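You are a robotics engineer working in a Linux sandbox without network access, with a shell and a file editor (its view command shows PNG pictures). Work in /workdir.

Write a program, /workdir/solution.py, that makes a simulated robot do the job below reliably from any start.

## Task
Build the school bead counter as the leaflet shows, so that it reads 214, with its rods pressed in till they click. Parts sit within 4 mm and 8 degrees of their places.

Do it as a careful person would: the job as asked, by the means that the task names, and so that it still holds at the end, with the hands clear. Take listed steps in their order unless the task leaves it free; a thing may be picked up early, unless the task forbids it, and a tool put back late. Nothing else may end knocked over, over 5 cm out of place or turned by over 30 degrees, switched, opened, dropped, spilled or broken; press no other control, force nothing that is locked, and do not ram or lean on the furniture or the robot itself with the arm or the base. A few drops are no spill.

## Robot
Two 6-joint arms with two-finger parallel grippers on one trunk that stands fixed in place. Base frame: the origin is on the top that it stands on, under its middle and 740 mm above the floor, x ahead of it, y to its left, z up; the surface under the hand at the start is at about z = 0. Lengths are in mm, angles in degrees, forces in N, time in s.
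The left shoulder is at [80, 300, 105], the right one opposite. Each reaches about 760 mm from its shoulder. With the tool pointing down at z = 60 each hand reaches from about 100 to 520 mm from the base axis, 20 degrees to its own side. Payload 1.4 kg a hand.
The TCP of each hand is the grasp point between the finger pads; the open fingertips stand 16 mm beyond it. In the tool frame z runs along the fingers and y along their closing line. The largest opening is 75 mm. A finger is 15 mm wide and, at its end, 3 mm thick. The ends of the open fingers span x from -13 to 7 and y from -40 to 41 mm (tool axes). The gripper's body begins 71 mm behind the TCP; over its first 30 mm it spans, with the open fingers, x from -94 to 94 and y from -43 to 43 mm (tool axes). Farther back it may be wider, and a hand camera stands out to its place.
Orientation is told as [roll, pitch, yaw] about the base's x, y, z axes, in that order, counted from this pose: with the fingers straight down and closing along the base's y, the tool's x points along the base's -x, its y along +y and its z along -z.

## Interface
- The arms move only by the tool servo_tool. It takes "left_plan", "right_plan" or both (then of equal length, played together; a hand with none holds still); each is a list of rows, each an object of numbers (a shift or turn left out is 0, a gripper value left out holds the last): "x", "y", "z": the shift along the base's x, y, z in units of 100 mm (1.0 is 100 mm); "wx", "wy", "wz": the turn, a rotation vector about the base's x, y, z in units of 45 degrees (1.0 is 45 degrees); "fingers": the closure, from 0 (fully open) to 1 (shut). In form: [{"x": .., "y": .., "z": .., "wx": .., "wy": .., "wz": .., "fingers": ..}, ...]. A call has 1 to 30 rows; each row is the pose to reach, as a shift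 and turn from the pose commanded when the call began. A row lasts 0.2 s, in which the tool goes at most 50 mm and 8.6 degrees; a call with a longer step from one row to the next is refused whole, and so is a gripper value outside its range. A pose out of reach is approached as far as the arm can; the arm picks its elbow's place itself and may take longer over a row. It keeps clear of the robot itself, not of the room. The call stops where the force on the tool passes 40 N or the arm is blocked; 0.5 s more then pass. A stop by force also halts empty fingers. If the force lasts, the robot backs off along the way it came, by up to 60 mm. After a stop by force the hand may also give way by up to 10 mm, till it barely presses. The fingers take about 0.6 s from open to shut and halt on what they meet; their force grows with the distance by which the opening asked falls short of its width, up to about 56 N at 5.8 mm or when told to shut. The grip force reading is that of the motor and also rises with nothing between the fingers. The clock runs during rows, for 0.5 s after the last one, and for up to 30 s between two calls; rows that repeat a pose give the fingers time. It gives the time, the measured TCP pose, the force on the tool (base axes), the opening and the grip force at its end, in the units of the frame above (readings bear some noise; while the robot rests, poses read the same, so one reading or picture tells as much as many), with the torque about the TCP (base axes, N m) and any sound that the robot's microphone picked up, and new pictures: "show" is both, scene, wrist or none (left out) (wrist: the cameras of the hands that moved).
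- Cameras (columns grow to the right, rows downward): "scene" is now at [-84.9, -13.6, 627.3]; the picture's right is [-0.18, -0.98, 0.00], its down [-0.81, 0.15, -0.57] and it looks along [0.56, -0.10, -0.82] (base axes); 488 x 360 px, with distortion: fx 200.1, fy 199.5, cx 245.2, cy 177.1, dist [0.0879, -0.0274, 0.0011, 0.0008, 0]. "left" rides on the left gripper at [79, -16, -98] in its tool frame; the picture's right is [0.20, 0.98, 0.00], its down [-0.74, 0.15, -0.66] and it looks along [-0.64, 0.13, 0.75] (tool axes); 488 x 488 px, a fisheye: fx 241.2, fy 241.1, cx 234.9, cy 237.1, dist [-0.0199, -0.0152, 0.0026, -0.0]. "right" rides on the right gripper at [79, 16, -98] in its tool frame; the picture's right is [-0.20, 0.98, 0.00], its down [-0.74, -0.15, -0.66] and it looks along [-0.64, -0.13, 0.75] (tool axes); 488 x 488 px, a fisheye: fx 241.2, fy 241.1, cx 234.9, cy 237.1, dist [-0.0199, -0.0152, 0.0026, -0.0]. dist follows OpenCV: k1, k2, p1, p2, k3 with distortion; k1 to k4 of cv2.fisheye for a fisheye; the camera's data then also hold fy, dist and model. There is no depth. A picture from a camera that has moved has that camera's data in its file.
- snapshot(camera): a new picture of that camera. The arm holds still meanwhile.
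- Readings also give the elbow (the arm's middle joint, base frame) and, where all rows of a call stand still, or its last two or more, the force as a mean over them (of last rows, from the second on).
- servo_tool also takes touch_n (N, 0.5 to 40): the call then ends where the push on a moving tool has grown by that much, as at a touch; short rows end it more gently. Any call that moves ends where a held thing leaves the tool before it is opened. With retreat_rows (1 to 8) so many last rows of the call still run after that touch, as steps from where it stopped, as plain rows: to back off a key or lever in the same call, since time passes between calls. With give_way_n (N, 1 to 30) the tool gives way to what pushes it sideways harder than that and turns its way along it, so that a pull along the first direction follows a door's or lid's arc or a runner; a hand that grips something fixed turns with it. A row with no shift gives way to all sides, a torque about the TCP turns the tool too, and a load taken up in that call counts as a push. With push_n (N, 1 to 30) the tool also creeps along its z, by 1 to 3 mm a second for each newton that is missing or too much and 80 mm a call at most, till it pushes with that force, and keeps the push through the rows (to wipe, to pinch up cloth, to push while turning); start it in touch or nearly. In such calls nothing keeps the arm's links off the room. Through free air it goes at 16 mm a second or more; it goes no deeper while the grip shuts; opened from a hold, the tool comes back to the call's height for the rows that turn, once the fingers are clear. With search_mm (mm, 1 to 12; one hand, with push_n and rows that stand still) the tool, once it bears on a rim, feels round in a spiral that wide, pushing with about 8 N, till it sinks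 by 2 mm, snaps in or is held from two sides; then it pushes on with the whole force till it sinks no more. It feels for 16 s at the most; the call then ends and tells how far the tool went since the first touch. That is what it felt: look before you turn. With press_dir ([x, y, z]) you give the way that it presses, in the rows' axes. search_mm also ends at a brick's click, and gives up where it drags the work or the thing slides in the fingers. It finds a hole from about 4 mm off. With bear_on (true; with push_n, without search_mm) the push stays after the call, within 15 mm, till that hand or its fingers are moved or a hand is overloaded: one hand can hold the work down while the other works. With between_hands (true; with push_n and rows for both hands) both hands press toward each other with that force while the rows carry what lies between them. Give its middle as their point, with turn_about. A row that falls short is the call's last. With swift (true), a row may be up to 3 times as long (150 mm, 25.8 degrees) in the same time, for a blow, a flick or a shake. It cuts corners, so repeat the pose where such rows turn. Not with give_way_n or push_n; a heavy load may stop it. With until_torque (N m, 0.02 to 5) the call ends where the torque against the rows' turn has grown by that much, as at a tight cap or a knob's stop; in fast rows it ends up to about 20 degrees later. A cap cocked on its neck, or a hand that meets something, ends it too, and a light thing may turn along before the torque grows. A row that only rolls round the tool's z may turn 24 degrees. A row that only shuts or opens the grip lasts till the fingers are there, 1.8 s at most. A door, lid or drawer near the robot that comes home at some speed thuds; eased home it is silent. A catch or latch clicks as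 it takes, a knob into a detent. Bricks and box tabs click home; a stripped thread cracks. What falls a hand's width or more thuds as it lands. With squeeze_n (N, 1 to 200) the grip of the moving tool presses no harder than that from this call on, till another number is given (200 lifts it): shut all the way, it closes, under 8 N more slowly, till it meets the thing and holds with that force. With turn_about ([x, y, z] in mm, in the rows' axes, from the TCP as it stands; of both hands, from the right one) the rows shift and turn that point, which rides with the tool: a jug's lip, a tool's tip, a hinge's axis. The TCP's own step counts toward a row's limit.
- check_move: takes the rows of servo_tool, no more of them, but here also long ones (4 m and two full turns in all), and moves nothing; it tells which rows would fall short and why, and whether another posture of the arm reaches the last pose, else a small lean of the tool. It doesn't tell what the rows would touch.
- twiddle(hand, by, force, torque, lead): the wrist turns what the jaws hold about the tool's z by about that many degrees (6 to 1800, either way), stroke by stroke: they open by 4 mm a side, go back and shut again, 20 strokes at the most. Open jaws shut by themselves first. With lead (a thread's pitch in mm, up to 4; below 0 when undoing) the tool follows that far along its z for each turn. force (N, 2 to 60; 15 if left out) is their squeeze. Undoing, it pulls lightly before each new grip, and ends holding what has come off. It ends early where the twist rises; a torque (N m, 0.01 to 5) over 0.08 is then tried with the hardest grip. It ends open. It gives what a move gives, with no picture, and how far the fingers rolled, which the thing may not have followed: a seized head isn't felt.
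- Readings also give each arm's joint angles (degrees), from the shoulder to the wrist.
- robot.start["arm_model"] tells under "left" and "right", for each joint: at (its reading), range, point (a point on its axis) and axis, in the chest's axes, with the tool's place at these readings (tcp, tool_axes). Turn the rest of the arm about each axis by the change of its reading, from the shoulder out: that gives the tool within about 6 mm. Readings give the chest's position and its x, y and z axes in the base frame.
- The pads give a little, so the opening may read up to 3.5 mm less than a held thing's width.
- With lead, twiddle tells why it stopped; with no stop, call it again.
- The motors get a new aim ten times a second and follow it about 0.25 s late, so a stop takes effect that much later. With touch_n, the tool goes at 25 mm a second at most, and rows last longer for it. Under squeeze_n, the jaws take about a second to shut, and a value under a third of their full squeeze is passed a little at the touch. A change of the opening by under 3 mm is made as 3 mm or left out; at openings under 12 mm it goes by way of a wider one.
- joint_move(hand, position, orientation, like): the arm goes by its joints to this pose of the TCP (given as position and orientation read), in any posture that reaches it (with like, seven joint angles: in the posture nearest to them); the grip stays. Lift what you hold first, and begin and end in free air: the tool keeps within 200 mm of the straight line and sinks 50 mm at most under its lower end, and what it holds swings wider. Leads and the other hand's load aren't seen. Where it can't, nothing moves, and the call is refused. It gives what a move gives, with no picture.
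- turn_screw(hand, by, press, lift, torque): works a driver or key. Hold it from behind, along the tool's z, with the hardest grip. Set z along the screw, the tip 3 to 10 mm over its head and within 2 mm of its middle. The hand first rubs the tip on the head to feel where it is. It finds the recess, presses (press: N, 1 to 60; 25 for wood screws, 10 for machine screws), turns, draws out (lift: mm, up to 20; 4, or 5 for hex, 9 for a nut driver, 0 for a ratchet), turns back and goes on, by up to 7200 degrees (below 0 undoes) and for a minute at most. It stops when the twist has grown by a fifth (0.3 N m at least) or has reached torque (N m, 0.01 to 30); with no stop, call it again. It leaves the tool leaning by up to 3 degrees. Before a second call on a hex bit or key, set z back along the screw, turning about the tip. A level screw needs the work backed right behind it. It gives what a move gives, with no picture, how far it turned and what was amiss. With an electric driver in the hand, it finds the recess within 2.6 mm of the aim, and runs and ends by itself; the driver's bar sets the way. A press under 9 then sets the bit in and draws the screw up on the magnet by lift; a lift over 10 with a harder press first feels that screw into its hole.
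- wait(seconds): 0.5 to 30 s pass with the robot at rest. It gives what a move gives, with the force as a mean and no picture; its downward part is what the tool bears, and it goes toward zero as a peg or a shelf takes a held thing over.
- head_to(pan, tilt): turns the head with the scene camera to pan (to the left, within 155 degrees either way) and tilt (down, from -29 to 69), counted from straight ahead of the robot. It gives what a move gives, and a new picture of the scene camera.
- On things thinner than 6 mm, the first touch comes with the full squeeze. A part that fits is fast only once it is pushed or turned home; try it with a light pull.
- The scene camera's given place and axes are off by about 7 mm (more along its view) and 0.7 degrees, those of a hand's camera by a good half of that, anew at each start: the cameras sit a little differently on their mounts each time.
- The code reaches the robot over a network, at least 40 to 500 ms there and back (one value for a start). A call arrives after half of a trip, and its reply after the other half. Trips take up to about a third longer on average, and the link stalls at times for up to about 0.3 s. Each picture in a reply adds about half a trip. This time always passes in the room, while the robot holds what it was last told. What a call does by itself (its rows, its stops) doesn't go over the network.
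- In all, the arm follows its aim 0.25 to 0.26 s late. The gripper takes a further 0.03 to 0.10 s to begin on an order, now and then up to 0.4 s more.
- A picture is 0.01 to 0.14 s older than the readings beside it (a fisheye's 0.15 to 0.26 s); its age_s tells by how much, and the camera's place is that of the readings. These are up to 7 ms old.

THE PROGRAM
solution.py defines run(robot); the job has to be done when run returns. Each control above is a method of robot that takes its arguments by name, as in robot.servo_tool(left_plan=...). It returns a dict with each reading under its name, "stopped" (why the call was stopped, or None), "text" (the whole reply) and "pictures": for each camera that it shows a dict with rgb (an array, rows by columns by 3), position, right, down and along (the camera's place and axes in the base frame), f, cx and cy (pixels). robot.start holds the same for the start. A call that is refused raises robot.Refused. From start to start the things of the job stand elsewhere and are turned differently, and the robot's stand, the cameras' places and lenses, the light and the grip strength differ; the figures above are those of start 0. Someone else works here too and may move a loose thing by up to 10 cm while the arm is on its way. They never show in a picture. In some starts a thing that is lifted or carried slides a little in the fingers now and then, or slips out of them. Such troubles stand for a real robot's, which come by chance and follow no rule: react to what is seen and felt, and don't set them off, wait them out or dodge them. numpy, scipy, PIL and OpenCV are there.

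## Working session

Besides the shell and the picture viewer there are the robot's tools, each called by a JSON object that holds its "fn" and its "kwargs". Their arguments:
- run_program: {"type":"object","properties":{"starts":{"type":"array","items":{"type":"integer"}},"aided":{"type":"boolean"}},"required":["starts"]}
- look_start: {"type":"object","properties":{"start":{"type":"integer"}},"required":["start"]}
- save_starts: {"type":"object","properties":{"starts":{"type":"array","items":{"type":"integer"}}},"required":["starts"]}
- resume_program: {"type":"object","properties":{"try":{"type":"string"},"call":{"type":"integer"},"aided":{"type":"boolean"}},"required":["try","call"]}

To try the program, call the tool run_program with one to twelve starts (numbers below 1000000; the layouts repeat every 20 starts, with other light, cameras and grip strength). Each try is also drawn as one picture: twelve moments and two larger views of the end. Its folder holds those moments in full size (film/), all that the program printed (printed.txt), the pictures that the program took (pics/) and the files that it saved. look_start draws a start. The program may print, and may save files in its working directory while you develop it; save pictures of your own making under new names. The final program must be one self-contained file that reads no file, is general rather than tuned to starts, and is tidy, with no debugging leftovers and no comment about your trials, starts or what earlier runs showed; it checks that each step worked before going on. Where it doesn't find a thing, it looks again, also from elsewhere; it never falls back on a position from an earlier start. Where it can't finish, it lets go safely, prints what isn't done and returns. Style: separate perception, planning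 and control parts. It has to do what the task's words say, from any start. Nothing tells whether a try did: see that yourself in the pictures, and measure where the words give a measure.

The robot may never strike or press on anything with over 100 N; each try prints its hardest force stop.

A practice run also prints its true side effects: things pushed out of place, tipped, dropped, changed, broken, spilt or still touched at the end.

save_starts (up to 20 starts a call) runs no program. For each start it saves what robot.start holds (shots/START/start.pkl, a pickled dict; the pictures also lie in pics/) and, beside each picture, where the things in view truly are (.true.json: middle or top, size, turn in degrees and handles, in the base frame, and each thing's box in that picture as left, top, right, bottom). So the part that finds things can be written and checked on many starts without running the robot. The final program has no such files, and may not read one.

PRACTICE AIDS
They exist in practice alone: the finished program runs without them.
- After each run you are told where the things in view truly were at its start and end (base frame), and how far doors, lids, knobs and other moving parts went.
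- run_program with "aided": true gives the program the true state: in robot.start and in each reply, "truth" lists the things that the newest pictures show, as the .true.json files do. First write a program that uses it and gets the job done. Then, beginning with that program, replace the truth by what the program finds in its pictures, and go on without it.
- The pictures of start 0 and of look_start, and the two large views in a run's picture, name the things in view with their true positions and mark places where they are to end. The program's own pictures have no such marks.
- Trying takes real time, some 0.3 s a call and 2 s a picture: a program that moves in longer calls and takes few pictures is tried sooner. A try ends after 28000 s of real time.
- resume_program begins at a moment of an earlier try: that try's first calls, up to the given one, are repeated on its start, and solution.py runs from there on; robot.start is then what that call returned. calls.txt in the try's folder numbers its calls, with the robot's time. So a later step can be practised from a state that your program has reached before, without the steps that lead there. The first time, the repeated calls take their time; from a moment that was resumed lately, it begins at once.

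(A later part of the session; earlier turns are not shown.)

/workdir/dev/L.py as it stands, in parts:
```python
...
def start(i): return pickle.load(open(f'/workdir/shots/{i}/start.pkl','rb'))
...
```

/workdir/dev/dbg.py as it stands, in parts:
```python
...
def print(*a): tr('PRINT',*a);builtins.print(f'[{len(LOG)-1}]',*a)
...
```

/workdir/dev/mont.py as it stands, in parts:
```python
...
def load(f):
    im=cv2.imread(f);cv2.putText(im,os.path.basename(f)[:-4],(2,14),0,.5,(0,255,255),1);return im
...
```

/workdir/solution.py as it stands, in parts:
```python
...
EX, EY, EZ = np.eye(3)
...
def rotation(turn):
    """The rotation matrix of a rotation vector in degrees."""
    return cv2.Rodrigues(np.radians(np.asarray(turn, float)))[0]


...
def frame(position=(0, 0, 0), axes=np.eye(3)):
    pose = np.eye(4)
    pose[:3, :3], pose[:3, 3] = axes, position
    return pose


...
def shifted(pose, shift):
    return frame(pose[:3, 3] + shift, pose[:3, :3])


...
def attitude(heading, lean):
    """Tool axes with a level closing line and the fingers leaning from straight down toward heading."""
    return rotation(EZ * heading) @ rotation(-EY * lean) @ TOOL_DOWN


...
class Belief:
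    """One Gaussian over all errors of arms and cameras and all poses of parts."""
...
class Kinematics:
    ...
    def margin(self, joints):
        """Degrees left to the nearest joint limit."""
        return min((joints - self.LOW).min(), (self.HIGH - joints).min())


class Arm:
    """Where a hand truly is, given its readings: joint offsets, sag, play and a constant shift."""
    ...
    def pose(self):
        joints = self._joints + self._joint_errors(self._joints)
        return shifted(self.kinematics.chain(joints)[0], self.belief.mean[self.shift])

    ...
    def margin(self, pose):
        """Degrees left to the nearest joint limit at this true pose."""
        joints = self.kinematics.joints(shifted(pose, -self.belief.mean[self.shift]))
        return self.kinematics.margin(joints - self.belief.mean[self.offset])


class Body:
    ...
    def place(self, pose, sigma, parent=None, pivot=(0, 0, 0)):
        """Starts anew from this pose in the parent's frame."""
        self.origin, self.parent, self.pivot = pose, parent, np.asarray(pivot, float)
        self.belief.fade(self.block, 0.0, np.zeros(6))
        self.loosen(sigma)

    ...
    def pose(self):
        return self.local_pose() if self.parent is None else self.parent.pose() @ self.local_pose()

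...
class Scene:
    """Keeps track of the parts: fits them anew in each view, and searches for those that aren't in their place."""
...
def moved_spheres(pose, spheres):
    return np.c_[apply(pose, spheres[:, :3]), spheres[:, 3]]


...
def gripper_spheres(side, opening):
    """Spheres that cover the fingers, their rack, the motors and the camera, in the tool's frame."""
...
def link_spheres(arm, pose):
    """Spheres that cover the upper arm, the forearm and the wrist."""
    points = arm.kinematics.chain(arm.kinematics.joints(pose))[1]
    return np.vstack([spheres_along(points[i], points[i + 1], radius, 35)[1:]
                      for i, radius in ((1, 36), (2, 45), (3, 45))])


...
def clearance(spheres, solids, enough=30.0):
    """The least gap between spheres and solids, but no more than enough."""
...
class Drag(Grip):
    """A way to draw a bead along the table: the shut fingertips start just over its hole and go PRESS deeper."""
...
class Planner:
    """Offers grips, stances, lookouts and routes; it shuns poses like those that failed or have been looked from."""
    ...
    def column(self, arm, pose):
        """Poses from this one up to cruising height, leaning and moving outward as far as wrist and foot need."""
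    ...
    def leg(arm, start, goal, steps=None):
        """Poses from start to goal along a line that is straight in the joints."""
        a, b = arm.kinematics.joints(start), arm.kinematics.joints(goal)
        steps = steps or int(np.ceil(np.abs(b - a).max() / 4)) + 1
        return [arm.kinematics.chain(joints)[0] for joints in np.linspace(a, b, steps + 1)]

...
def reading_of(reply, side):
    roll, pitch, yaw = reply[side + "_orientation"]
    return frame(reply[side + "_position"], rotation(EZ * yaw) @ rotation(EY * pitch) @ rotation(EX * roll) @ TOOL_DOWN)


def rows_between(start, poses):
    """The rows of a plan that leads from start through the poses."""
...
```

```bash
cd /workdir && sed -n '150,200p' runs/022_start100/calls.txt | awk '{printf "%s:%s ", $1, substr($4,1,5)}'; echo; ls runs/022_start100/pics/*.png | tail -22 | xargs -n1 basename | tr '\n' ' '; sed -n '40,326p' src/10_geometry.py
```

```text
150:servo 151:check 152:check 153:check 154:check 155:check 156:check 157:check 158:check 159:check 160:check 161:check 162:check 163:check 164:check 165:check 166:check 167:check 168:check 169:check 170:check 171:check 172:check 173:check 174:check 175:check 176:check 177:check 178:check 179:check 180:check 181:check 182:check 183:check 184:check 185:check 186:check 187:check 188:check 189:check 190:check 191:check 192:check 193:check 194:check 195:check 196:check 197:check 198:check 199:check 200:check 
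1251_right.png 129_right.png 134_right.png 136_right.png 143_right.png 1459_scene.png 1462_right.png 146_right.png 149_right.png 161_right.png 170_right.png 174_right.png 390_scene.png 393_right.png 603_scene.png 606_left.png 608_left.png 611_left.png 820_scene.png 823_left.png 825_left.png 828_left.png def turn_of(matrix):
    """The rotation vector, in degrees, of a rotation matrix."""
    skew = np.array([matrix[2, 1] - matrix[1, 2], matrix[0, 2] - matrix[2, 0], matrix[1, 0] - matrix[0, 1]])
    return unit(skew) * np.degrees(np.arctan2(np.linalg.norm(skew), np.trace(matrix[:3, :3]) - 1))


def frame(position=(0, 0, 0), axes=np.eye(3)):
    pose = np.eye(4)
    pose[:3, :3], pose[:3, 3] = axes, position
    return pose


def flat_frame(position, heading=0.0):
    return frame(position, rotation(EZ * heading))


def inverse(pose):
    return frame(-pose[:3, :3].T @ pose[:3, 3], pose[:3, :3].T)


def apply(pose, points):
    return np.asarray(points, float) @ pose[:3, :3].T + pose[:3, 3]


def shifted(pose, shift):
    return frame(pose[:3, 3] + shift, pose[:3, :3])


def between(a, b, share):
    """The pose a share of the straight way from pose a to pose b."""
    turn = turn_of(b[:3, :3] @ a[:3, :3].T)
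    return frame(a[:3, 3] + share * (b[:3, 3] - a[:3, 3]), rotation(share * turn) @ a[:3, :3])


def gap_between(a, b):
    """The distance and the angle from pose a to pose b."""
    return np.linalg.norm(b[:3, 3] - a[:3, 3]), np.linalg.norm(turn_of(b[:3, :3] @ a[:3, :3].T))


def bearing(v):
    return np.degrees(np.arctan2(v[1], v[0]))


def direction(heading):
    return rotation(EZ * heading) @ EX


def attitude(heading, lean):
    """Tool axes with a level closing line and the fingers leaning from straight down toward heading."""
    return rotation(EZ * heading) @ rotation(-EY * lean) @ TOOL_DOWN


def ring(radius, z, count):
    angles = np.linspace(0, 2 * np.pi, count, endpoint=False)
    return np.c_[radius * np.cos(angles), radius * np.sin(angles), np.full(count, float(z))]


def motions(twists, point):
    """How a point moves with each of the twists: 3 x n."""
    return twists[:3] + np.cross(twists[3:].T, point).T


def shift_twists(axes):
    """The twists (6 x n, about the base frame's origin) of 1 mm along each of the axes (n x 3)."""
    return np.vstack([axes.T, np.zeros_like(axes.T)])


def turn_twists(axes, points):
    """The twists of one degree about each of the axes through the points."""
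    return np.radians(np.vstack([np.cross(points, axes).T, axes.T]))


# ======================================================================================
# Models: what is believed about arms, cameras and parts
# ======================================================================================

class Belief:
    """One Gaussian over all errors of arms and cameras and all poses of parts."""

    def __init__(self):
        self.mean = np.zeros(0)
        self.cov = np.zeros((0, 0))

    def add(self, sigma):
        block = np.arange(len(sigma)) + len(self.mean)
        self.mean = np.pad(self.mean, (0, len(sigma)))
        self.cov = np.pad(self.cov, (0, len(sigma)))
        self.loosen(block, sigma)
        return block

    def fade(self, block, keep, sigma):
        """Keeps only a share of what is known about a block and makes up the rest with sigma."""
        self.mean[block] *= keep
        self.cov[block, :] *= keep
        self.cov[:, block] *= keep
        self.loosen(block, np.sqrt(1 - keep ** 2) * np.asarray(sigma))

    def loosen(self, block, sigma, ways=None):
        """Adds doubt of sigma along each entry of a block, or else along each column of ways."""
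        modes = (np.eye(len(block)) if ways is None else ways) * sigma
        self.cov[np.ix_(block, block)] += modes @ modes.T

    def freeze(self, block):
        """Takes the present values of a block as exact."""
        self.correct(self.save(), np.eye(len(self.mean))[block], np.zeros(len(block)), np.full(len(block), 1e6))

    def save(self):
        return self.mean.copy(), self.cov.copy()

    def restore(self, saved):
        self.mean, self.cov = saved[0].copy(), saved[1].copy()

    def correct(self, prior, jacobian, miss, weight):
        """One iteration of a Kalman update of the saved prior; miss is measured less predicted."""
        mean, cov = prior
        used = np.flatnonzero(np.abs(jacobian).sum(0))
        jacobian = jacobian[:, used]
        information = jacobian.T @ (jacobian * weight[:, None])
        pull = jacobian.T @ (weight * (miss + jacobian @ (self.mean - mean)[used]))
        gain = cov[:, used] @ np.linalg.inv(np.eye(len(used)) + information @ cov[np.ix_(used, used)])
        self.mean = mean + gain @ pull
        cov = cov - gain @ information @ cov[used, :]
        self.cov = (cov + cov.T) / 2


class Kinematics:
    """Closed-form kinematics of one arm: a turning foot, three pitch joints, a side joint and a roll."""
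    SHOULDER = np.array([20.0, 0.0, 105.0])
    UPPER_ARM = np.array([0.0, 0.0, 264.0])
    FOREARM = np.array([-60.0, 0.0, 245.0])
    WRIST = np.array([0.0, 0.0, 74.0])
    HAND = np.array([-44.0, 0.0, -165.5])
    LOW = np.array([-145.0, -88.0, 28.0, -88.0, -88.0, -118.0])
    HIGH = np.array([145.0, 118.0, 175.0, 88.0, 88.0, 118.0])

    def __init__(self, foot):
        self.foot = np.array([foot[0], foot[1], 0.0])

    def chain(self, joints):
        """The tool's pose, and a point on and the direction of each joint's axis."""
        yaw = rotation(EZ * joints[0])
        upper, fore, wrist = (yaw @ rotation(EY * pitch) for pitch in np.cumsum(joints[1:4]))
        shoulder = self.foot + yaw @ self.SHOULDER
        elbow = shoulder + upper @ self.UPPER_ARM
        knuckle = elbow + fore @ self.FOREARM
        centre = knuckle + wrist @ self.WRIST
        side = wrist @ TOOL_DOWN @ rotation(EX * joints[4])
        roll = side @ rotation(EZ * joints[5])
        points = np.array([self.foot, shoulder, elbow, knuckle, centre, centre])
        axes = np.array([EZ, yaw[:, 1], yaw[:, 1], yaw[:, 1], side[:, 0], side[:, 2]])
        return frame(centre + roll @ self.HAND, roll @ TOOL_DOWN), points, axes

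    def joints(self, pose):
        """Joint angles for a pose; beyond the arm's reach the elbow comes out straight."""
        roll = pose[:3, :3] @ TOOL_DOWN
        centre = pose[:3, 3] - roll @ self.HAND - self.foot
        yaw = bearing(centre)
        local = rotation(-EZ * yaw) @ roll
        pitch = np.degrees(np.arctan2(local[0, 2], local[2, 2]))
        span = rotation(-EZ * yaw) @ centre + rotation(EY * pitch) @ self.WRIST - self.SHOULDER
        upper, fore, reach = (np.linalg.norm(v) for v in (self.UPPER_ARM, self.FOREARM, span))
        bend = np.arccos(np.clip((reach ** 2 - upper ** 2 - fore ** 2) / (2 * upper * fore), -1, 1))
        lead = np.arctan2(fore * np.sin(bend), upper + fore * np.cos(bend))
        shoulder = np.degrees(np.arctan2(span[0], span[2]) - lead)
        elbow = np.degrees(bend - np.arctan2(self.FOREARM[0], self.FOREARM[2]))
        return np.array([yaw, shoulder, elbow, wrap(pitch + 180 - shoulder - elbow),
                         np.degrees(np.arcsin(np.clip(-local[1, 2], -1, 1))), bearing(local[1, 1::-1])])

    def margin(self, joints):
        """Degrees left to the nearest joint limit."""
        return min((joints - self.LOW).min(), (self.HIGH - joints).min())


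class Arm:
    """Where a hand truly is, given its readings: joint offsets, sag, play and a constant shift."""
    OFFSET_SIGMA = np.array([0.8, 1.2, 1.2, 3.0, 3.0, 2.5])
    SLACK_SIGMA = np.array([0.07, 0.07, 0.1, 0.15, 0.15, 0.15])
    SAG = np.array([0.1, 0.1, 0.3])
    SAG_SIGMA = np.array([0.08, 0.12, 0.3])
    LINK_WEIGHTS = np.array([14.0, 10.0, 13.0])
    PLAY = 0.13

    def __init__(self, belief, side, foot, reading):
        self.belief, self.side = belief, side
        self.kinematics = Kinematics(foot)
        self.foot = self.kinematics.foot
        self.offset = belief.add(self.OFFSET_SIGMA)
        self.slack = belief.add(self.SLACK_SIGMA)
        self.sag = belief.add(self.SAG_SIGMA)
        self.play = belief.add([0.08])
        self.shift = belief.add([12.0, 12.0, 8.0])
        self.reading = reading
        self.opening = WIDEST
        self.load = None
        self.swing = 0.0
        self._joints = self.kinematics.joints(reading)

    def moved_to(self, reading):
        """Takes a new reading; what was known of the passing errors fades with the way gone."""
        joints = self.kinematics.joints(reading)
        travel = joints - self._joints
        self.swing = np.clip(self.swing + travel[0] / self.PLAY, -1, 1)
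        self.belief.fade(self.slack, np.exp(-np.abs(travel).max() / 25), self.SLACK_SIGMA)
        self.reading, self._joints = reading, joints

    def _loads(self, joints):
        """Gravity's torque (N m) on the three pitch joints."""
        tool, points, axes = self.kinematics.chain(joints)
        out = np.cross(axes[1], EZ)
        reach = np.append(points[1:4] @ out, tool[:3, 3] @ out) / 1000
        middles = (reach[:-1] + reach[1:]) / 2
        return np.array([self.LINK_WEIGHTS[i:] @ (middles[i:] - reach[i]) for i in range(3)])

    def _joint_errors(self, joints):
        mean = self.belief.mean
        errors = mean[self.offset] + mean[self.slack]
        errors[0] -= (self.PLAY + mean[self.play][0]) * self.swing
        errors[1:4] += (self.SAG + mean[self.sag]) * self._loads(joints)
        return errors

    def pose(self):
        joints = self._joints + self._joint_errors(self._joints)
        return shifted(self.kinematics.chain(joints)[0], self.belief.mean[self.shift])

    def twists(self):
        """How the true pose changes with each entry of the belief."""
        _, points, axes = self.kinematics.chain(self._joints + self._joint_errors(self._joints))
        turns = turn_twists(axes, points + self.belief.mean[self.shift])
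        twists = np.zeros((6, len(self.belief.mean)))
        twists[:, self.offset] = twists[:, self.slack] = turns
        twists[:, self.sag] = turns[:, 1:4] * self._loads(self._joints)
        twists[:, self.play] = -turns[:, :1] * self.swing
        twists[:, self.shift] = shift_twists(np.eye(3))
        return twists

    def joints_for(self, pose):
        """The joint readings at which the hand truly has this pose."""
        joints = self.kinematics.joints(shifted(pose, -self.belief.mean[self.shift]))
        return joints - self._joint_errors(joints)

    def reading_for(self, pose):
        return self.kinematics.chain(self.joints_for(pose))[0]

    def margin(self, pose):
        """Degrees left to the nearest joint limit at this true pose."""
        joints = self.kinematics.joints(shifted(pose, -self.belief.mean[self.shift]))
        return self.kinematics.margin(joints - self.belief.mean[self.offset])


class Body:
    """A rigid thing whose pose, in its parent's frame or else the base frame, is part of the belief."""

    def __init__(self, belief, pose=np.eye(4), sigma=np.zeros(6), parent=None):
        self.belief = belief
        self.block = belief.add(np.zeros(6))
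        self.origin, self.parent, self.pivot = pose, parent, np.zeros(3)
        self.loosen(sigma)

    def place(self, pose, sigma, parent=None, pivot=(0, 0, 0)):
        """Starts anew from this pose in the parent's frame."""
        self.origin, self.parent, self.pivot = pose, parent, np.asarray(pivot, float)
        self.belief.fade(self.block, 0.0, np.zeros(6))
        self.loosen(sigma)

    def loosen(self, sigma):
        """Adds doubt: three shifts along the body's axes, and three turns about them through its pivot."""
        axes = self.local_pose()[:3, :3].T
        turns = np.vstack([np.radians(np.cross(self.pivot @ axes, axes)).T, axes.T])
        self.belief.loosen(self.block, np.asarray(sigma, float), np.hstack([shift_twists(axes), turns]))

    def local_pose(self):
        change = self.belief.mean[self.block]
        return frame(self.origin[:3, 3] + change[:3], rotation(change[3:]) @ self.origin[:3, :3])

    def pose(self):
        return self.local_pose() if self.parent is None else self.parent.pose() @ self.local_pose()

    def position(self):
        return self.pose()[:3, 3]

    def twists(self):
        if self.parent is None:
            axes, twists = np.eye(3), np.zeros((6, len(self.belief.mean)))
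        else:
            axes, twists = self.parent.pose()[:3, :3].T, self.parent.twists()
        twists[:, self.block] = np.hstack([shift_twists(axes), turn_twists(axes, self.position())])
        return twists
```

```bash
cd /workdir && python3 - <<'E'
import cv2,numpy as np
R='runs/022_start100/pics/'
ims=[cv2.imread(R+f) for f in('174_right.png','393_right.png','1251_right.png')]
s=cv2.imread(R+'390_scene.png');s=cv2.resize(s[230:360,30:200],(638,488),interpolation=cv2.INTER_CUBIC)
cv2.imwrite('view/a.png',np.vstack([np.hstack(ims[:2]+[np.zeros((488,150,3),np.uint8)]),np.hstack([ims[2],s])]))
E
grep -h -o "would meet[^\"]*" -r runs/01[5-8]*/trace.txt | sort | uniq -c | head; python3 - <<'E'
import pickle,glob,collections,re
c=collections.Counter()
for f in glob.glob('/workdir/runs/018*/log.pkl'):
    for n,k,r in pickle.load(open(f,'rb')):
        if n=='check_move' and 'would meet' in r['text']: c[re.sub(r'\d+','N',r['text'])[:420]]+=1
for t,n in c.most_common(6): print(n,t,'\n')
E
```

```text
      1 would meet the robot's body; short by 11.0 mm and 0.0 degrees)
      1 would meet the robot's body; short by 3.0 mm and 0.0 degrees)
      1 would meet the robot's body; short by 6.0 mm and 0.0 degrees)
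      1 would meet the robot's body; short by 9.0 mm and 0.0 degrees)
11 left hand would fall short: row N, N, N, N, N, N, N, N, N, N, N, N, N, N, N, N (row N: the arm would meet the robot's body; short by N.N mm and N.N degrees; no clear posture reaches the last pose from here; it does with the tool turned by [-N.N, N.N, N.N] degrees about the base axes) 

8 left hand would fall short: row N, N, N, N (row N: the arm would meet the robot's body; short by N.N mm and N.N degrees; another posture of the arm reaches the last pose) 

7 left hand would fall short: row N, N, N, N, N, N, N, N, N, N, N, N, N, N, N, N (row N: the arm would meet the robot's body; short by N.N mm and N.N degrees; no clear posture reaches the last pose from here; it does with the tool turned by [N.N, N.N, -N.N] degrees about the base axes) 

6 right hand would fall short: row N, N, N, N (row N: the arm would meet the robot's body; short by N.N mm and N.N degrees; another posture of the arm reaches the last pose) 

5 right hand would fall short: row N (row N: the arm would meet the robot's body; short by N.N mm and N.N degrees; another posture of the arm reaches the last pose) 

5 left hand would fall short: row N, N, N, N, N, N, N, N, N, N, N, N (row N: the arm would meet the robot's body; short by N.N mm and N.N degrees; another posture of the arm reaches the last pose) 
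```

View /workdir/view/a.png

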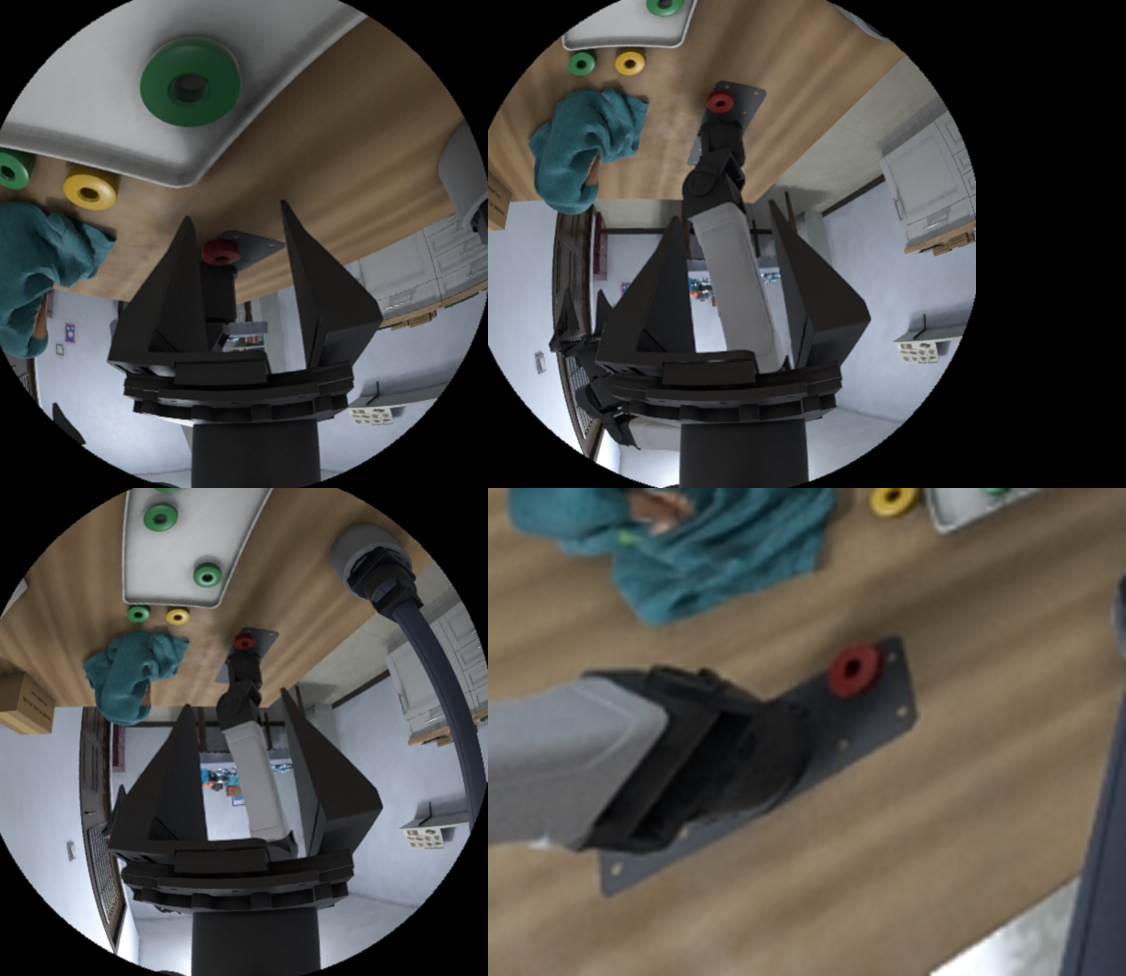

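```bash
cd /workdir && cat > dev/probe1.py <<'E'

import pickle,re
def run(robot):
    belief=Belief();st=robot.start
    arms={s:Arm(belief,s,[60,300 if s=='left' else -300],reading_of(st,s)) for s in('right','left')}
    print({s:a.reading[:3,3] for s,a in arms.items()})
    sc=Scene(belief);pl=Planner(sc,list(arms.values()));bead=sc.beads[0];bead.place(frame([83,231,6.5]),np.zeros(6))
    C=[]
    for s,arm in arms.items():
        for heading in range(0,360,15):
            for lean in(10,20,32,44,56,68):
                for roll in range(0,360,30):
                    d=Drag(arm,bead,attitude(heading,lean)@rotation(EZ*roll),None);P=d.pose(-4)
                    if min(arm.margin(P),arm.margin(shifted(P,20*EZ)))<2.5: continue
                    sp=moved_spheres(P,gripper_spheres(s,0))
                    if (sp[:,2]-sp[:,3]).min()<0: continue
                    C.append((s,heading,lean,roll,P,clearance(sp,pl.feet[arms['left']],200),clearance(np.vstack([sp,link_spheres(arm,P)]),[pl.POLE],200)))
    C=[c for c in C if min(c[5:])>-10]
    print(len(C));out=[]
    if not hasattr(robot,'check_move'): return C
    for c in C[:1500]:
        arm=arms[c[0]];P=c[4];col=pl.column(arm,P)
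        way=pl.leg(arm,pl.column(arm,arm.pose())[-1],col[-1],6)+col[-3:0:-2]+[P]
        try: t=robot.check_move(**{c[0]+'_plan':rows_between(arm.reading,way)})['text']
        except robot.Refused as e: t='refused '+str(e)
        out.append((c,len(way),t))
    pickle.dump(out,open('probe.pkl','wb'))
E
cat src/*.py dev/probe1.py > solution.py; python3 - <<'E'
import pickle,collections
exec(open('/workdir/solution.py').read())
class R: start=pickle.load(open('/workdir/shots/0/start.pkl','rb'))
print(R.start['arm_model']['left']['point'][0])
C=run(R)
print(collections.Counter((c[0],c[2]) for c in C))
E
```

```text
[60.0, 300.0, -40.9]
{'right': array([ 204.3, -624.4,  117.8]), 'left': array([399. , 296.2, 111.5])}
330
Counter({('left', 32): 75, ('left', 44): 73, ('left', 20): 49, ('right', 44): 30, ('right', 56): 18, ('left', 56): 18, ('left', 10): 18, ('right', 32): 17, ('right', 68): 11, ('right', 20): 10, ('left', 68): 9, ('right', 10): 2})
```

{"fn": "resume_program", "kwargs": {"try": "022_start100", "call": 150, "aided": true}}

```text
start 100: the program ran to its end; ended at 327 s after 330 calls; force stops 0; side effects: none; picture: runs/024_start100/film.png
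truly, at the start (base frame, mm): bead counter base middle [239.0, -201.0, 15.0], turned -23.0 degrees; red bead middle [119.0, 154.0, 7.0], turned -70.0 degrees; red bead middle [185.0, 2.0, 11.0], turned -90.0 degrees; yellow bead middle [200.0, 182.0, 7.0], turned 8.0 degrees; green bead middle [257.0, 179.0, 7.0], turned -72.0 degrees; green bead middle [176.0, 101.0, 11.0], turned 90.0 degrees; green bead middle [241.0, 26.0, 11.0], turned -90.0 degrees; green bead middle [241.0, -22.0, 11.0], turned -90.0 degrees; blue top rail middle [188.0, -428.0, 13.0], turned -88.0 degrees; wooden counter rod middle [258.0, -370.0, 81.0], turned -88.0 degrees; wooden counter rod middle [260.0, -425.0, 81.0], turned -88.0 degrees; wooden counter rod middle [262.0, -480.0, 81.0], turned -88.0 degrees; blue shorts middle [282.0, -709.0, 32.0], its own corners (two of the hem, then the upper outer ends) [[246.0, -748.0, 1.0], [362.0, -722.0, 1.0], [316.0, -674.0, 4.0], [284.0, -651.0, 1.0]], the middle of its top edge [311.0, -605.0, 20.0], 23% lying open; teal t-shirt middle [277.0, 320.0, 36.0], its own corners (two of the hem, then the upper outer ends) [[277.0, 239.0, 2.0], [266.0, 313.0, 1.0], [371.0, 368.0, 1.0], [194.0, 265.0, 1.0]], the middle of its top edge [291.0, 403.0, 5.0], 19% lying open; white rod tray middle [220.0, -427.0, 15.0], turned -88.0 degrees; sealed plug carton middle [578.0, 425.0, 45.0], turned -84.0 degrees
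truly, at the end (base frame, mm): bead counter base middle [239.0, -201.0, 15.0], turned -23.0 degrees; red bead middle [83.0, 231.0, 7.0], turned -71.0 degrees; red bead middle [184.0, -178.0, 37.0], turned -83.0 degrees; yellow bead middle [200.0, 182.0, 7.0], turned 8.0 degrees; green bead middle [257.0, 179.0, 7.0], turned -72.0 degrees; green bead middle [176.0, 101.0, 11.0], turned 90.0 degrees; green bead middle [241.0, 26.0, 11.0], turned -90.0 degrees; green bead middle [241.0, -22.0, 11.0], turned -90.0 degrees; blue top rail middle [189.0, -428.0, 13.0], turned -88.0 degrees; wooden counter rod middle [184.0, -178.0, 85.0], turned -23.0 degrees; wooden counter rod middle [238.0, -201.0, 85.0], turned -22.0 degrees; wooden counter rod middle [294.0, -225.0, 85.0], turned -23.0 degrees; white rod tray middle [220.0, -427.0, 15.0], turned -88.0 degrees; teal t-shirt middle [277.0, 320.0, 36.0], its own corners (two of the hem, then the upper outer ends) [[277.0, 239.0, 2.0], [266.0, 313.0, 1.0], [371.0, 368.0, 1.0], [194.0, 265.0, 1.0]], the middle of its top edge [291.0, 403.0, 5.0], 19% lying open; blue shorts middle [282.0, -709.0, 32.0], its own corners (two of the hem, then the upper outer ends) [[246.0, -748.0, 1.0], [362.0, -722.0, 1.0], [316.0, -674.0, 4.0], [284.0, -651.0, 1.0]], the middle of its top edge [311.0, -605.0, 20.0], 23% lying open; sealed plug carton middle [578.0, 425.0, 45.0], turned -84.0 degrees
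{'right': array([ 276.9, -484.1,  232.8]), 'left': array([274.3, 480.5, 234.1])}
330
```

```bash
cd /workdir && cat > /tmp/pr.py <<'E'
import pickle,re,collections,sys
import numpy as np
out=pickle.load(open(sys.argv[1],'rb'))
cnt=collections.Counter()
for c,n,t in out:
    rows=re.search(r'short: row ([\d, ]+)',t);rows=[int(x) for x in rows.group(1).replace(' ','').split(',') if x] if rows else []
    why=re.search(r'\(row \d+: ([^;]*); short by ([\d.]+)',t)
    cnt[c[0],why and why.group(1)]+=1
    if c[0]=='right' or not rows or rows[0]>=n-1:
        print(c[0][0],c[1:4],'foot %.0f pole %.0f'%c[5:],'ok' if not rows else f'{rows[0]}..{rows[-1]}/{n} {why.group(1)[-12:]} {why.group(2)}',end=' | ')
print();print(cnt)
E
python3 /tmp/pr.py runs/024_start100/probe.pkl
```

```text
r (75, 10, 90) foot -5 pole -6 7..12/12 he other arm 12.0 | r (75, 20, 60) foot -2 pole -7 7..12/12 he other arm 21.0 | r (75, 20, 90) foot 7 pole -8 11..12/12 he other arm 29.0 | r (90, 10, 90) foot -6 pole -0 7..12/12 he other arm 4.0 | r (90, 20, 60) foot -2 pole -2 7..12/12 he other arm 13.0 | r (90, 20, 90) foot 5 pole 1 11..12/12 he other arm 31.0 | r (90, 32, 60) foot 15 pole 2 11..12/12 robot's body 26.0 | r (90, 32, 90) foot 23 pole 4 11..12/12 robot's body 27.0 | r (90, 32, 120) foot 10 pole 0 11..12/12 he other arm 26.0 | r (90, 44, 30) foot 5 pole -9 11..12/12 robot's body 18.0 | r (90, 44, 60) foot 25 pole 4 11..12/12 robot's body 27.0 | r (90, 44, 90) foot 28 pole 7 11..13/13 robot's body 16.0 | r (90, 44, 120) foot 24 pole 2 11..12/12 robot's body 27.0 | r (90, 56, 30) foot 19 pole -7 11..13/13 robot's body 8.0 | r (90, 56, 60) foot 29 pole 7 11..13/13 robot's body 15.0 | r (90, 56, 90) foot 29 pole 10 11..13/13 robot's body 17.0 | r (90, 68, 60) foot 30 pole 10 11..13/13 robot's body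 17.0 | r (90, 68, 90) foot 30 pole 13 11..13/13 robot's body 19.0 | r (105, 20, 60) foot -8 pole 2 7..12/12 he other arm 4.0 | r (105, 20, 90) foot 3 pole 8 11..12/12 he other arm 30.0 | r (105, 20, 120) foot 1 pole 7 11..12/12 he other arm 30.0 | r (105, 32, 60) foot 10 pole 10 11..12/12 he other arm 23.0 | r (105, 32, 90) foot 22 pole 17 11..12/12 robot's body 27.0 | r (105, 32, 120) foot 21 pole 16 11..12/12 he other arm 26.0 | r (105, 44, 0) foot 2 pole -8 7..12/12 he other arm 12.0 | r (105, 44, 30) foot 1 pole 5 7..12/12 he other arm 9.0 | r (105, 44, 60) foot 21 pole 19 11..12/12 robot's body 26.0 | r (105, 44, 90) foot 29 pole 26 11..13/13 robot's body 15.0 | r (105, 44, 120) foot 25 pole 25 11..12/12 robot's body 27.0 | r (105, 56, 30) foot 18 pole 14 11..13/13 robot's body 7.0 | r (105, 56, 60) foot 26 pole 20 11..13/13 robot's body 15.0 | r (105, 56, 90) foot 30 pole 33 11..13/13 robot's body 17.0 | r (105, 68, 60) foot 30 pole 13 11..13/13 robot's body 17.0 | r (105, 68, 90) foot 31 pole 24 11..13/13 robot's body 19.0 | r (120, 20, 90) foot 2 pole 13 11..12/12 he other arm 28.0 | r (120, 20, 120) foot 6 pole 15 11..12/12 he other arm 34.0 | r (120, 32, 60) foot 1 pole 16 11..12/12 he other arm 23.0 | r (120, 32, 90) foot 20 pole 26 11..12/12 robot's body 27.0 | r (120, 32, 120) foot 22 pole 28 11..12/12 he other arm 26.0 | r (120, 32, 150) foot -3 pole 27 11..12/12 he other arm 30.0 | r (120, 44, 0) foot 1 pole 4 11..12/12 robot's body 12.0 | r (120, 44, 30) foot -3 pole 16 7..12/12 he other arm 13.0 | r (120, 44, 60) foot 16 pole 29 11..12/12 robot's body 26.0 | r (120, 44, 90) foot 28 pole 37 11..13/13 robot's body 17.0 | r (120, 44, 120) foot 27 pole 40 11..12/12 robot's body 27.0 | r (120, 44, 150) foot 21 pole 39 11..12/12 he other arm 25.0 | r (120, 44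, 330) foot 3 pole -5 7..12/12 he other arm 14.0 | r (120, 56, 30) foot 16 pole 29 11..13/13 robot's body 7.0 | r (120, 56, 60) foot 22 pole 31 11..13/13 robot's body 15.0 | r (120, 56, 90) foot 29 pole 37 11..13/13 robot's body 17.0 | r (120, 56, 270) foot 29 pole -5 11..13/13 robot's body 18.0 | r (120, 56, 300) foot 28 pole 1 11..13/13 robot's body 16.0 | r (120, 68, 60) foot 27 pole 28 11..13/13 robot's body 17.0 | r (120, 68, 90) foot 30 pole 28 11..13/13 robot's body 19.0 | r (120, 68, 270) foot 30 pole -4 11..13/13 robot's body 20.0 | r (135, 20, 120) foot 1 pole 19 11..12/12 he other arm 31.0 | r (135, 32, 90) foot 14 pole 29 11..12/12 robot's body 24.0 | r (135, 32, 120) foot 19 pole 34 11..12/12 he other arm 26.0 | r (135, 32, 150) foot 3 pole 36 10..12/12 he other arm 6.0 | r (135, 32, 300) foot 16 pole -9 11..12/12 robot's body 27.0 | r (135, 44, 0) foot -6 pole 14 10..12/12 he other arm 5.0 | r (135, 44, 30) foot -7 pole 23 8..12/12 he other arm 36.0 | r (135, 44, 60) foot 9 pole 35 11..12/12 robot's body 26.0 | r (135, 44, 90) foot 23 pole 44 11..13/13 robot's body 15.0 | r (135, 44, 120) foot 28 pole 47 11..12/12 robot's body 27.0 | r (135, 44, 150) foot 25 pole 50 11..12/12 he other arm 32.0 | r (135, 44, 300) foot 27 pole 8 11..12/12 robot's body 29.0 | r (135, 44, 330) foot 7 pole 9 11..12/12 he other arm 36.0 | r (135, 56, 30) foot 14 pole 39 11..13/13 robot's body 8.0 | r (135, 56, 60) foot 17 pole 48 11..13/13 robot's body 15.0 | r (135, 56, 90) foot 27 pole 52 11..13/13 robot's body 17.0 | r (135, 56, 300) foot 29 pole 24 11..13/13 robot's body 16.0 | r (135, 68, 60) foot 23 pole 59 11..13/13 robot's body 17.0 | r (135, 68, 90) foot 28 pole 52 11..13/13 robot's body 19.0 | r (150, 32, 150) foot 8 pole 40 11..12/12 he other arm 34.0 | r (150, 32, 330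) foot -4 pole -1 10..12/12 he other arm 10.0 | r (150, 44, 90) foot 15 pole 45 11..13/13 robot's body 15.0 | r (150, 44, 120) foot 26 pole 50 11..12/12 robot's body 27.0 | r (150, 44, 150) foot 24 pole 54 11..12/12 he other arm 30.0 | r (150, 44, 180) foot 2 pole 54 10..12/12 he other arm 9.0 | r (150, 44, 330) foot 11 pole 19 11..12/12 he other arm 32.0 | r (150, 56, 30) foot 10 pole 42 11..13/13 robot's body 8.0 | r (150, 56, 60) foot 10 pole 50 11..13/13 robot's body 15.0 | r (150, 56, 90) foot 23 pole 58 11..13/13 robot's body 17.0 | r (150, 68, 60) foot 17 pole 61 11..13/13 robot's body 17.0 | r (150, 68, 90) foot 27 pole 67 11..13/13 robot's body 19.0 | r (165, 32, 330) foot -2 pole 5 10..12/12 he other arm 4.0 | r (165, 44, 210) foot -8 pole 55 10..12/12 he other arm 15.0 | l (0, 32, 60) foot -4 pole 54 11..12/12 robot's body 33.0 | l (0, 44, 60) foot -3 pole 53 11..12/12 robot's body 42.0 | l (0, 56, 60) foot 1 pole 60 7..8/8 robot's body 20.0 | l (15, 20, 60) foot -1 pole 75 11..12/12 robot's body 35.0 | l (15, 32, 60) foot 0 pole 49 11..12/12 robot's body 32.0 | l (15, 32, 90) foot -8 pole 21 11..12/12 robot's body 32.0 | l (15, 56, 60) foot 14 pole 24 7..8/8 robot's body 23.0 | l (30, 32, 30) foot -7 pole 65 11..12/12 robot's body 42.0 | l (30, 32, 60) foot 4 pole 41 11..12/12 robot's body 31.0 | l (30, 32, 90) foot 11 pole 15 11..12/12 robot's body 35.0 | l (30, 44, 60) foot 14 pole 7 7..8/8 robot's body 13.0 | l (30, 56, 60) foot 22 pole -9 7..8/8 robot's body 20.0 | l (45, 32, 30) foot -2 pole 57 11..12/12 robot's body 25.0 | l (45, 32, 60) foot 8 pole 38 11..12/12 robot's body 41.0 | l (45, 32, 90) foot 18 pole 15 11..12/12 robot's body 35.0 | l (45, 32, 120) foot -10 pole -5 11..12/12 robot's body 31.0 | l (45, 44, 60) foot 21 pole -9 7..8/8 robot's body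 18.0 | l (45, 44, 270) foot -1 pole 56 7..8/8 robot's body 31.0 | l (60, 32, 60) foot 12 pole 46 11..12/12 robot's body 36.0 | l (60, 32, 90) foot 21 pole 24 11..12/12 robot's body 26.0 | l (60, 32, 120) foot 9 pole 4 11..12/12 robot's body 33.0 | l (60, 32, 210) foot 10 pole 5 11..12/12 robot's body 41.0 | l (60, 32, 270) foot -2 pole 43 7..8/8 robot's body 36.0 | l (60, 44, 60) foot 25 pole -1 7..8/8 robot's body 7.0 | l (60, 44, 270) foot 10 pole 13 7..8/8 robot's body 24.0 | l (60, 56, 270) foot 18 pole -3 7..8/8 robot's body 34.0 | l (75, 32, 60) foot 15 pole 59 11..12/12 robot's body 32.0 | l (75, 32, 90) foot 22 pole 45 8..9/9 robot's body 38.0 | l (75, 32, 120) foot 19 pole 24 11..12/12 robot's body 31.0 | l (75, 32, 270) foot 10 pole 19 7..8/8 robot's body 39.0 | l (75, 44, 90) foot 27 pole 14 12..13/13 robot's body 25.0 | l (90, 32, 60) foot 15 pole 39 11..12/12 robot's body 36.0 | l (90, 32, 270) foot 18 pole 8 11..12/12 robot's body 29.0 | l (90, 32, 300) foot -4 pole 29 11..12/12 robot's body 40.0 | l (90, 44, 90) foot 28 pole 52 7..8/8 robot's body 14.0 | l (105, 32, 60) foot 10 pole 35 11..12/12 robot's body 39.0 | l (105, 32, 120) foot 21 pole 90 8..9/9 robot's body 15.0 | l (105, 32, 150) foot 12 pole 72 11..12/12 robot's body 22.0 | l (105, 32, 210) foot -6 pole 3 11..12/12 robot's body 39.0 | l (105, 32, 300) foot 7 pole 31 11..12/12 robot's body 25.0 | l (105, 44, 180) foot 14 pole 41 8..9/9 robot's body 33.0 | l (105, 44, 270) foot 29 pole -9 12..13/13 robot's body 32.0 | l (120, 20, 300) foot -4 pole 73 11..12/12 robot's body 55.0 | l (120, 32, 60) foot 1 pole 50 11..12/12 robot's body 32.0 | l (120, 32, 90) foot 20 pole 45 11..12/12 robot's body 38.0 | l (120, 32, 120) foot 22 pole 75 11..12/12 robot's body 29.0 | l (120, 32, 180) foot -7 pole 85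 8..9/9 robot's body 14.0 | l (120, 32, 240) foot 16 pole 15 11..12/12 robot's body 40.0 | l (120, 32, 300) foot 14 pole 44 11..12/12 robot's body 36.0 | l (120, 44, 90) foot 28 pole 34 12..13/13 robot's body 37.0 | l (120, 44, 150) foot 24 pole 96 8..9/9 robot's body 39.0 | l (120, 44, 180) foot 17 pole 87 8..9/9 robot's body 31.0 | l (120, 44, 210) foot 14 pole 44 8..9/9 robot's body 17.0 | l (135, 32, 90) foot 14 pole 54 11..12/12 robot's body 31.0 | l (135, 32, 300) foot 16 pole 50 11..12/12 robot's body 31.0 | l (135, 44, 90) foot 23 pole 52 7..8/8 robot's body 23.0 | l (135, 44, 120) foot 28 pole 58 8..9/9 robot's body 37.0 | l (135, 44, 180) foot 19 pole 126 8..9/9 robot's body 6.0 | l (135, 44, 210) foot 7 pole 90 8..9/9 robot's body 18.0 | l (135, 44, 270) foot 27 pole 32 7..8/8 robot's body 17.0 | l (150, 32, 270) foot 21 pole 59 11..12/12 robot's body 32.0 | l (150, 32, 300) foot 14 pole 60 11..12/12 robot's body 31.0 | l (150, 44, 90) foot 15 pole 81 7..8/8 robot's body 31.0 | l (150, 44, 180) foot 19 pole 143 9..9/9 robot's body 39.0 | l (150, 44, 240) foot 14 pole 96 8..9/9 robot's body 6.0 | l (150, 44, 270) foot 26 pole 72 8..9/9 robot's body 20.0 | l (150, 44, 300) foot 26 pole 66 7..8/8 robot's body 12.0 | l (150, 56, 270) foot 27 pole 86 7..8/8 robot's body 8.0 | l (165, 32, 270) foot 9 pole 93 12..12/12 robot's body 39.0 | l (165, 32, 300) foot 10 pole 79 11..12/12 robot's body 33.0 | l (165, 32, 330) foot -2 pole 106 11..12/12 robot's body 27.0 | l (165, 44, 90) foot 4 pole 114 7..8/8 robot's body 42.0 | l (165, 44, 150) foot 20 pole 111 8..9/9 robot's body 12.0 | l (165, 44, 180) foot 19 pole 148 8..9/9 robot's body 12.0 | l (165, 44, 240) foot -2 pole 118 8..9/9 robot's body 9.0 | l (165, 44, 270) foot 24 pole 108 8..9/9 robot's body 14.0 | l (165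, 44, 300) foot 24 pole 98 7..8/8 robot's body 13.0 | l (165, 56, 90) foot 12 pole 123 7..8/8 robot's body 30.0 | l (165, 56, 270) foot 27 pole 114 8..8/8 robot's body 16.0 | l (180, 32, 270) foot -10 pole 115 11..12/12 robot's body 7.0 | l (180, 32, 300) foot 6 pole 103 11..12/12 robot's body 37.0 | l (180, 32, 330) foot -4 pole 117 11..12/12 robot's body 29.0 | l (180, 44, 90) foot -9 pole 149 7..8/8 robot's body 57.0 | l (180, 44, 270) foot 13 pole 126 8..9/9 robot's body 4.0 | l (180, 44, 300) foot 17 pole 126 7..8/8 robot's body 26.0 | l (180, 56, 90) foot 1 pole 160 7..8/8 robot's body 45.0 | l (180, 56, 270) foot 25 pole 136 8..8/8 robot's body 14.0 | l (180, 68, 90) foot 9 pole 168 7..8/8 robot's body 29.0 | l (195, 32, 300) foot 2 pole 125 11..12/12 robot's body 29.0 | l (195, 44, 270) foot -6 pole 147 8..9/9 robot's body 4.0 | l (195, 44, 300) foot 9 pole 140 7..8/8 robot's body 41.0 | l (195, 56, 270) foot 15 pole 161 8..8/8 robot's body 14.0 | l (195, 56, 300) foot 19 pole 157 7..8/8 robot's body 37.0 | l (195, 68, 90) foot -4 pole 188 7..8/8 robot's body 46.0 | l (195, 68, 270) foot 24 pole 173 8..8/8 robot's body 10.0 | l (210, 44, 300) foot 1 pole 154 8..9/9 robot's body 32.0 | l (210, 56, 300) foot 7 pole 174 7..8/8 robot's body 9.0 | l (210, 68, 270) foot 12 pole 188 7..8/8 robot's body 4.0 | l (225, 56, 300) foot -6 pole 185 8..9/9 robot's body 40.0 | l (225, 68, 270) foot -4 pole 189 7..8/8 robot's body 21.0 | l (225, 68, 300) foot 0 pole 187 7..8/8 robot's body 58.0 | 
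Counter({('left', "the arm would meet the robot's body"): 242, ('right', "the arm would meet the robot's body"): 52, ('right', 'the arm would meet the other arm'): 36})
```

```bash
cd /workdir && grep -n -A6 "def covers" src/20_parts.py; for f in runs/01[6-8]*/trace.txt runs/023*/trace.txt; do grep -m1 -o "look.* H[0-9].*" $f | grep -o "H[0-9][^ ]*" | tr '\n' ' '; echo -n "| "; done; echo; grep -n "least_support" src/20_parts.py
```

```text
135:    def covers(self, point, margin=0.0):
136-        """Whether the point lies under or over the part."""
137-        return bool(np.all(np.abs(apply(inverse(self.pose()), point))[:2] < self.half[:2] + margin))
138-
139-    def heading(self):
140-        return bearing(self.pose()[:3, 0])
141-
H54/rt90/r!34/r!22/r!23 H85/rt89/r78/r72/r76 H85/rt89/r78/r72/r76 | H53/rt89/r!24/r!31/r!27 H87/rt86/r82/r74/r77 H87/rt86/r82/r74/r77 | H47/rt88/r!26/r!19/r!27 H89/rt83/r77/r81/r87 H89/rt83/r77/r81/r87 | H49/rt84/r!28/r!25/r!21 H90/rt80/r91/r71/r91 H90/rt80/r91/r71/r91 | H51/rt78/r!37/r!25/r!19 H81/rt80/r77/r80/r60 H81/rt80/r77/r80/r60 | H85/rt94/r75/r76/r68 H85/rt94/r75/r76/r68 | H40/rt86/r!37/r!38/r53 H85/rt88/r71/r78/r75 H85/rt88/r71/r78/r75 | H52/rt75/r!29/r!33/r!23 H87/rt73/r80/r79/r84 H87/rt73/r80/r79/r84 | H55/rt86/r!35/r!27/r!21 H86/rt88/r77/r73/r78 H86/rt88/r77/r73/r78 | H61/rt86/r!39/r46/r!37 H87/rt88/r79/r79/r78 H87/rt88/r79/r79/r78 | H51/rt91/r!33/r!42/r!32 H92/rt91/r79/r89/r86 H92/rt91/r79/r89/r86 | H61/rt86/r!41/r!42/r!39 H84/rt91/r73/r66/r79 H84/rt91/r73/r66/r79 | H87/rt88/r74/r79/r79 H87/rt88/r74/r79/r79 | H81/rt83/r68/r80/r66 H81/rt83/r68/r80/r66 | H50/rt84/r!27/r!28/r!16 H82/rt84/r74/r71/r72 H82/rt84/r74/r71/r72 | H57/rt85/r!38/r45/r!29 H86/rt88/r78/r79/r75 H86/rt88/r78/r79/r75 | H84/rt97/r78/r76/r61 H84/rt97/r78/r76/r61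 | H88/rt86/r79/r77/r84 H88/rt86/r79/r77/r84 | H52/rt86/r!25/r!33/r!19 H84/rt83/r78/r72/r73 H84/rt83/r78/r72/r73 | H56/rt86/r!32/r!28/r!31 H85/rt87/r75/r79/r74 H85/rt87/r75/r79/r74 | H82/rt95/r72/r74/r62 H82/rt95/r72/r74/r62 | H50/rt90/r!15/r!23/r!18 H88/rt91/r82/r77/r76 H88/rt91/r82/r77/r76 | H48/rt94/r!24/r!19/r!25 H91/rt96/r84/r74/r88 H91/rt96/r84/r74/r88 | H53/rt81/r!34/r!22/r!29 H87/rt80/r81/r78/r81 H87/rt80/r81/r78/r81 | H67/rt92/r60/r!37/r!38 H88/rt93/r77/r77/r80 H88/rt93/r77/r77/r80 | H53/rt89/r!37/r!19/r!30 H91/rt92/r80/r88/r83 H91/rt92/r80/r88/r83 | H50/rt84/r!26/r!18/r!20 H84/rt83/r76/r73/r76 H84/rt83/r76/r73/r76 | H49/rt81/r!28/r!25/r!16 H87/rt81/r81/r72/r85 H87/rt81/r81/r72/r85 | H54/rt80/r!45/r!38/r!32 H80/rt84/r74/r68/r72 H80/rt84/r74/r68/r72 | H90/rt89/r80/r81/r85 H90/rt89/r80/r81/r85 | H87/rt93/r73/r82/r76 H58/rt93/r!38/r!39/r!27 H87/rt93/r73/r82/r76 | H88/rt92/r74/r82/r79 H88/rt92/r74/r82/r79 | H54/rt89/r!29/r!25/r!24 H87/rt89/r68/r84/r79 H87/rt89/r68/r84/r79 | H49/rt!49/r!42 H62/rt62 | 
90:    least_support = 0.5
156:    least_support = 0.68
259:    def least_support(self):
288:    least_support = 0.45
336:    def least_support(self):
355:    least_support = 0.6
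379:    least_support = 0.4
```

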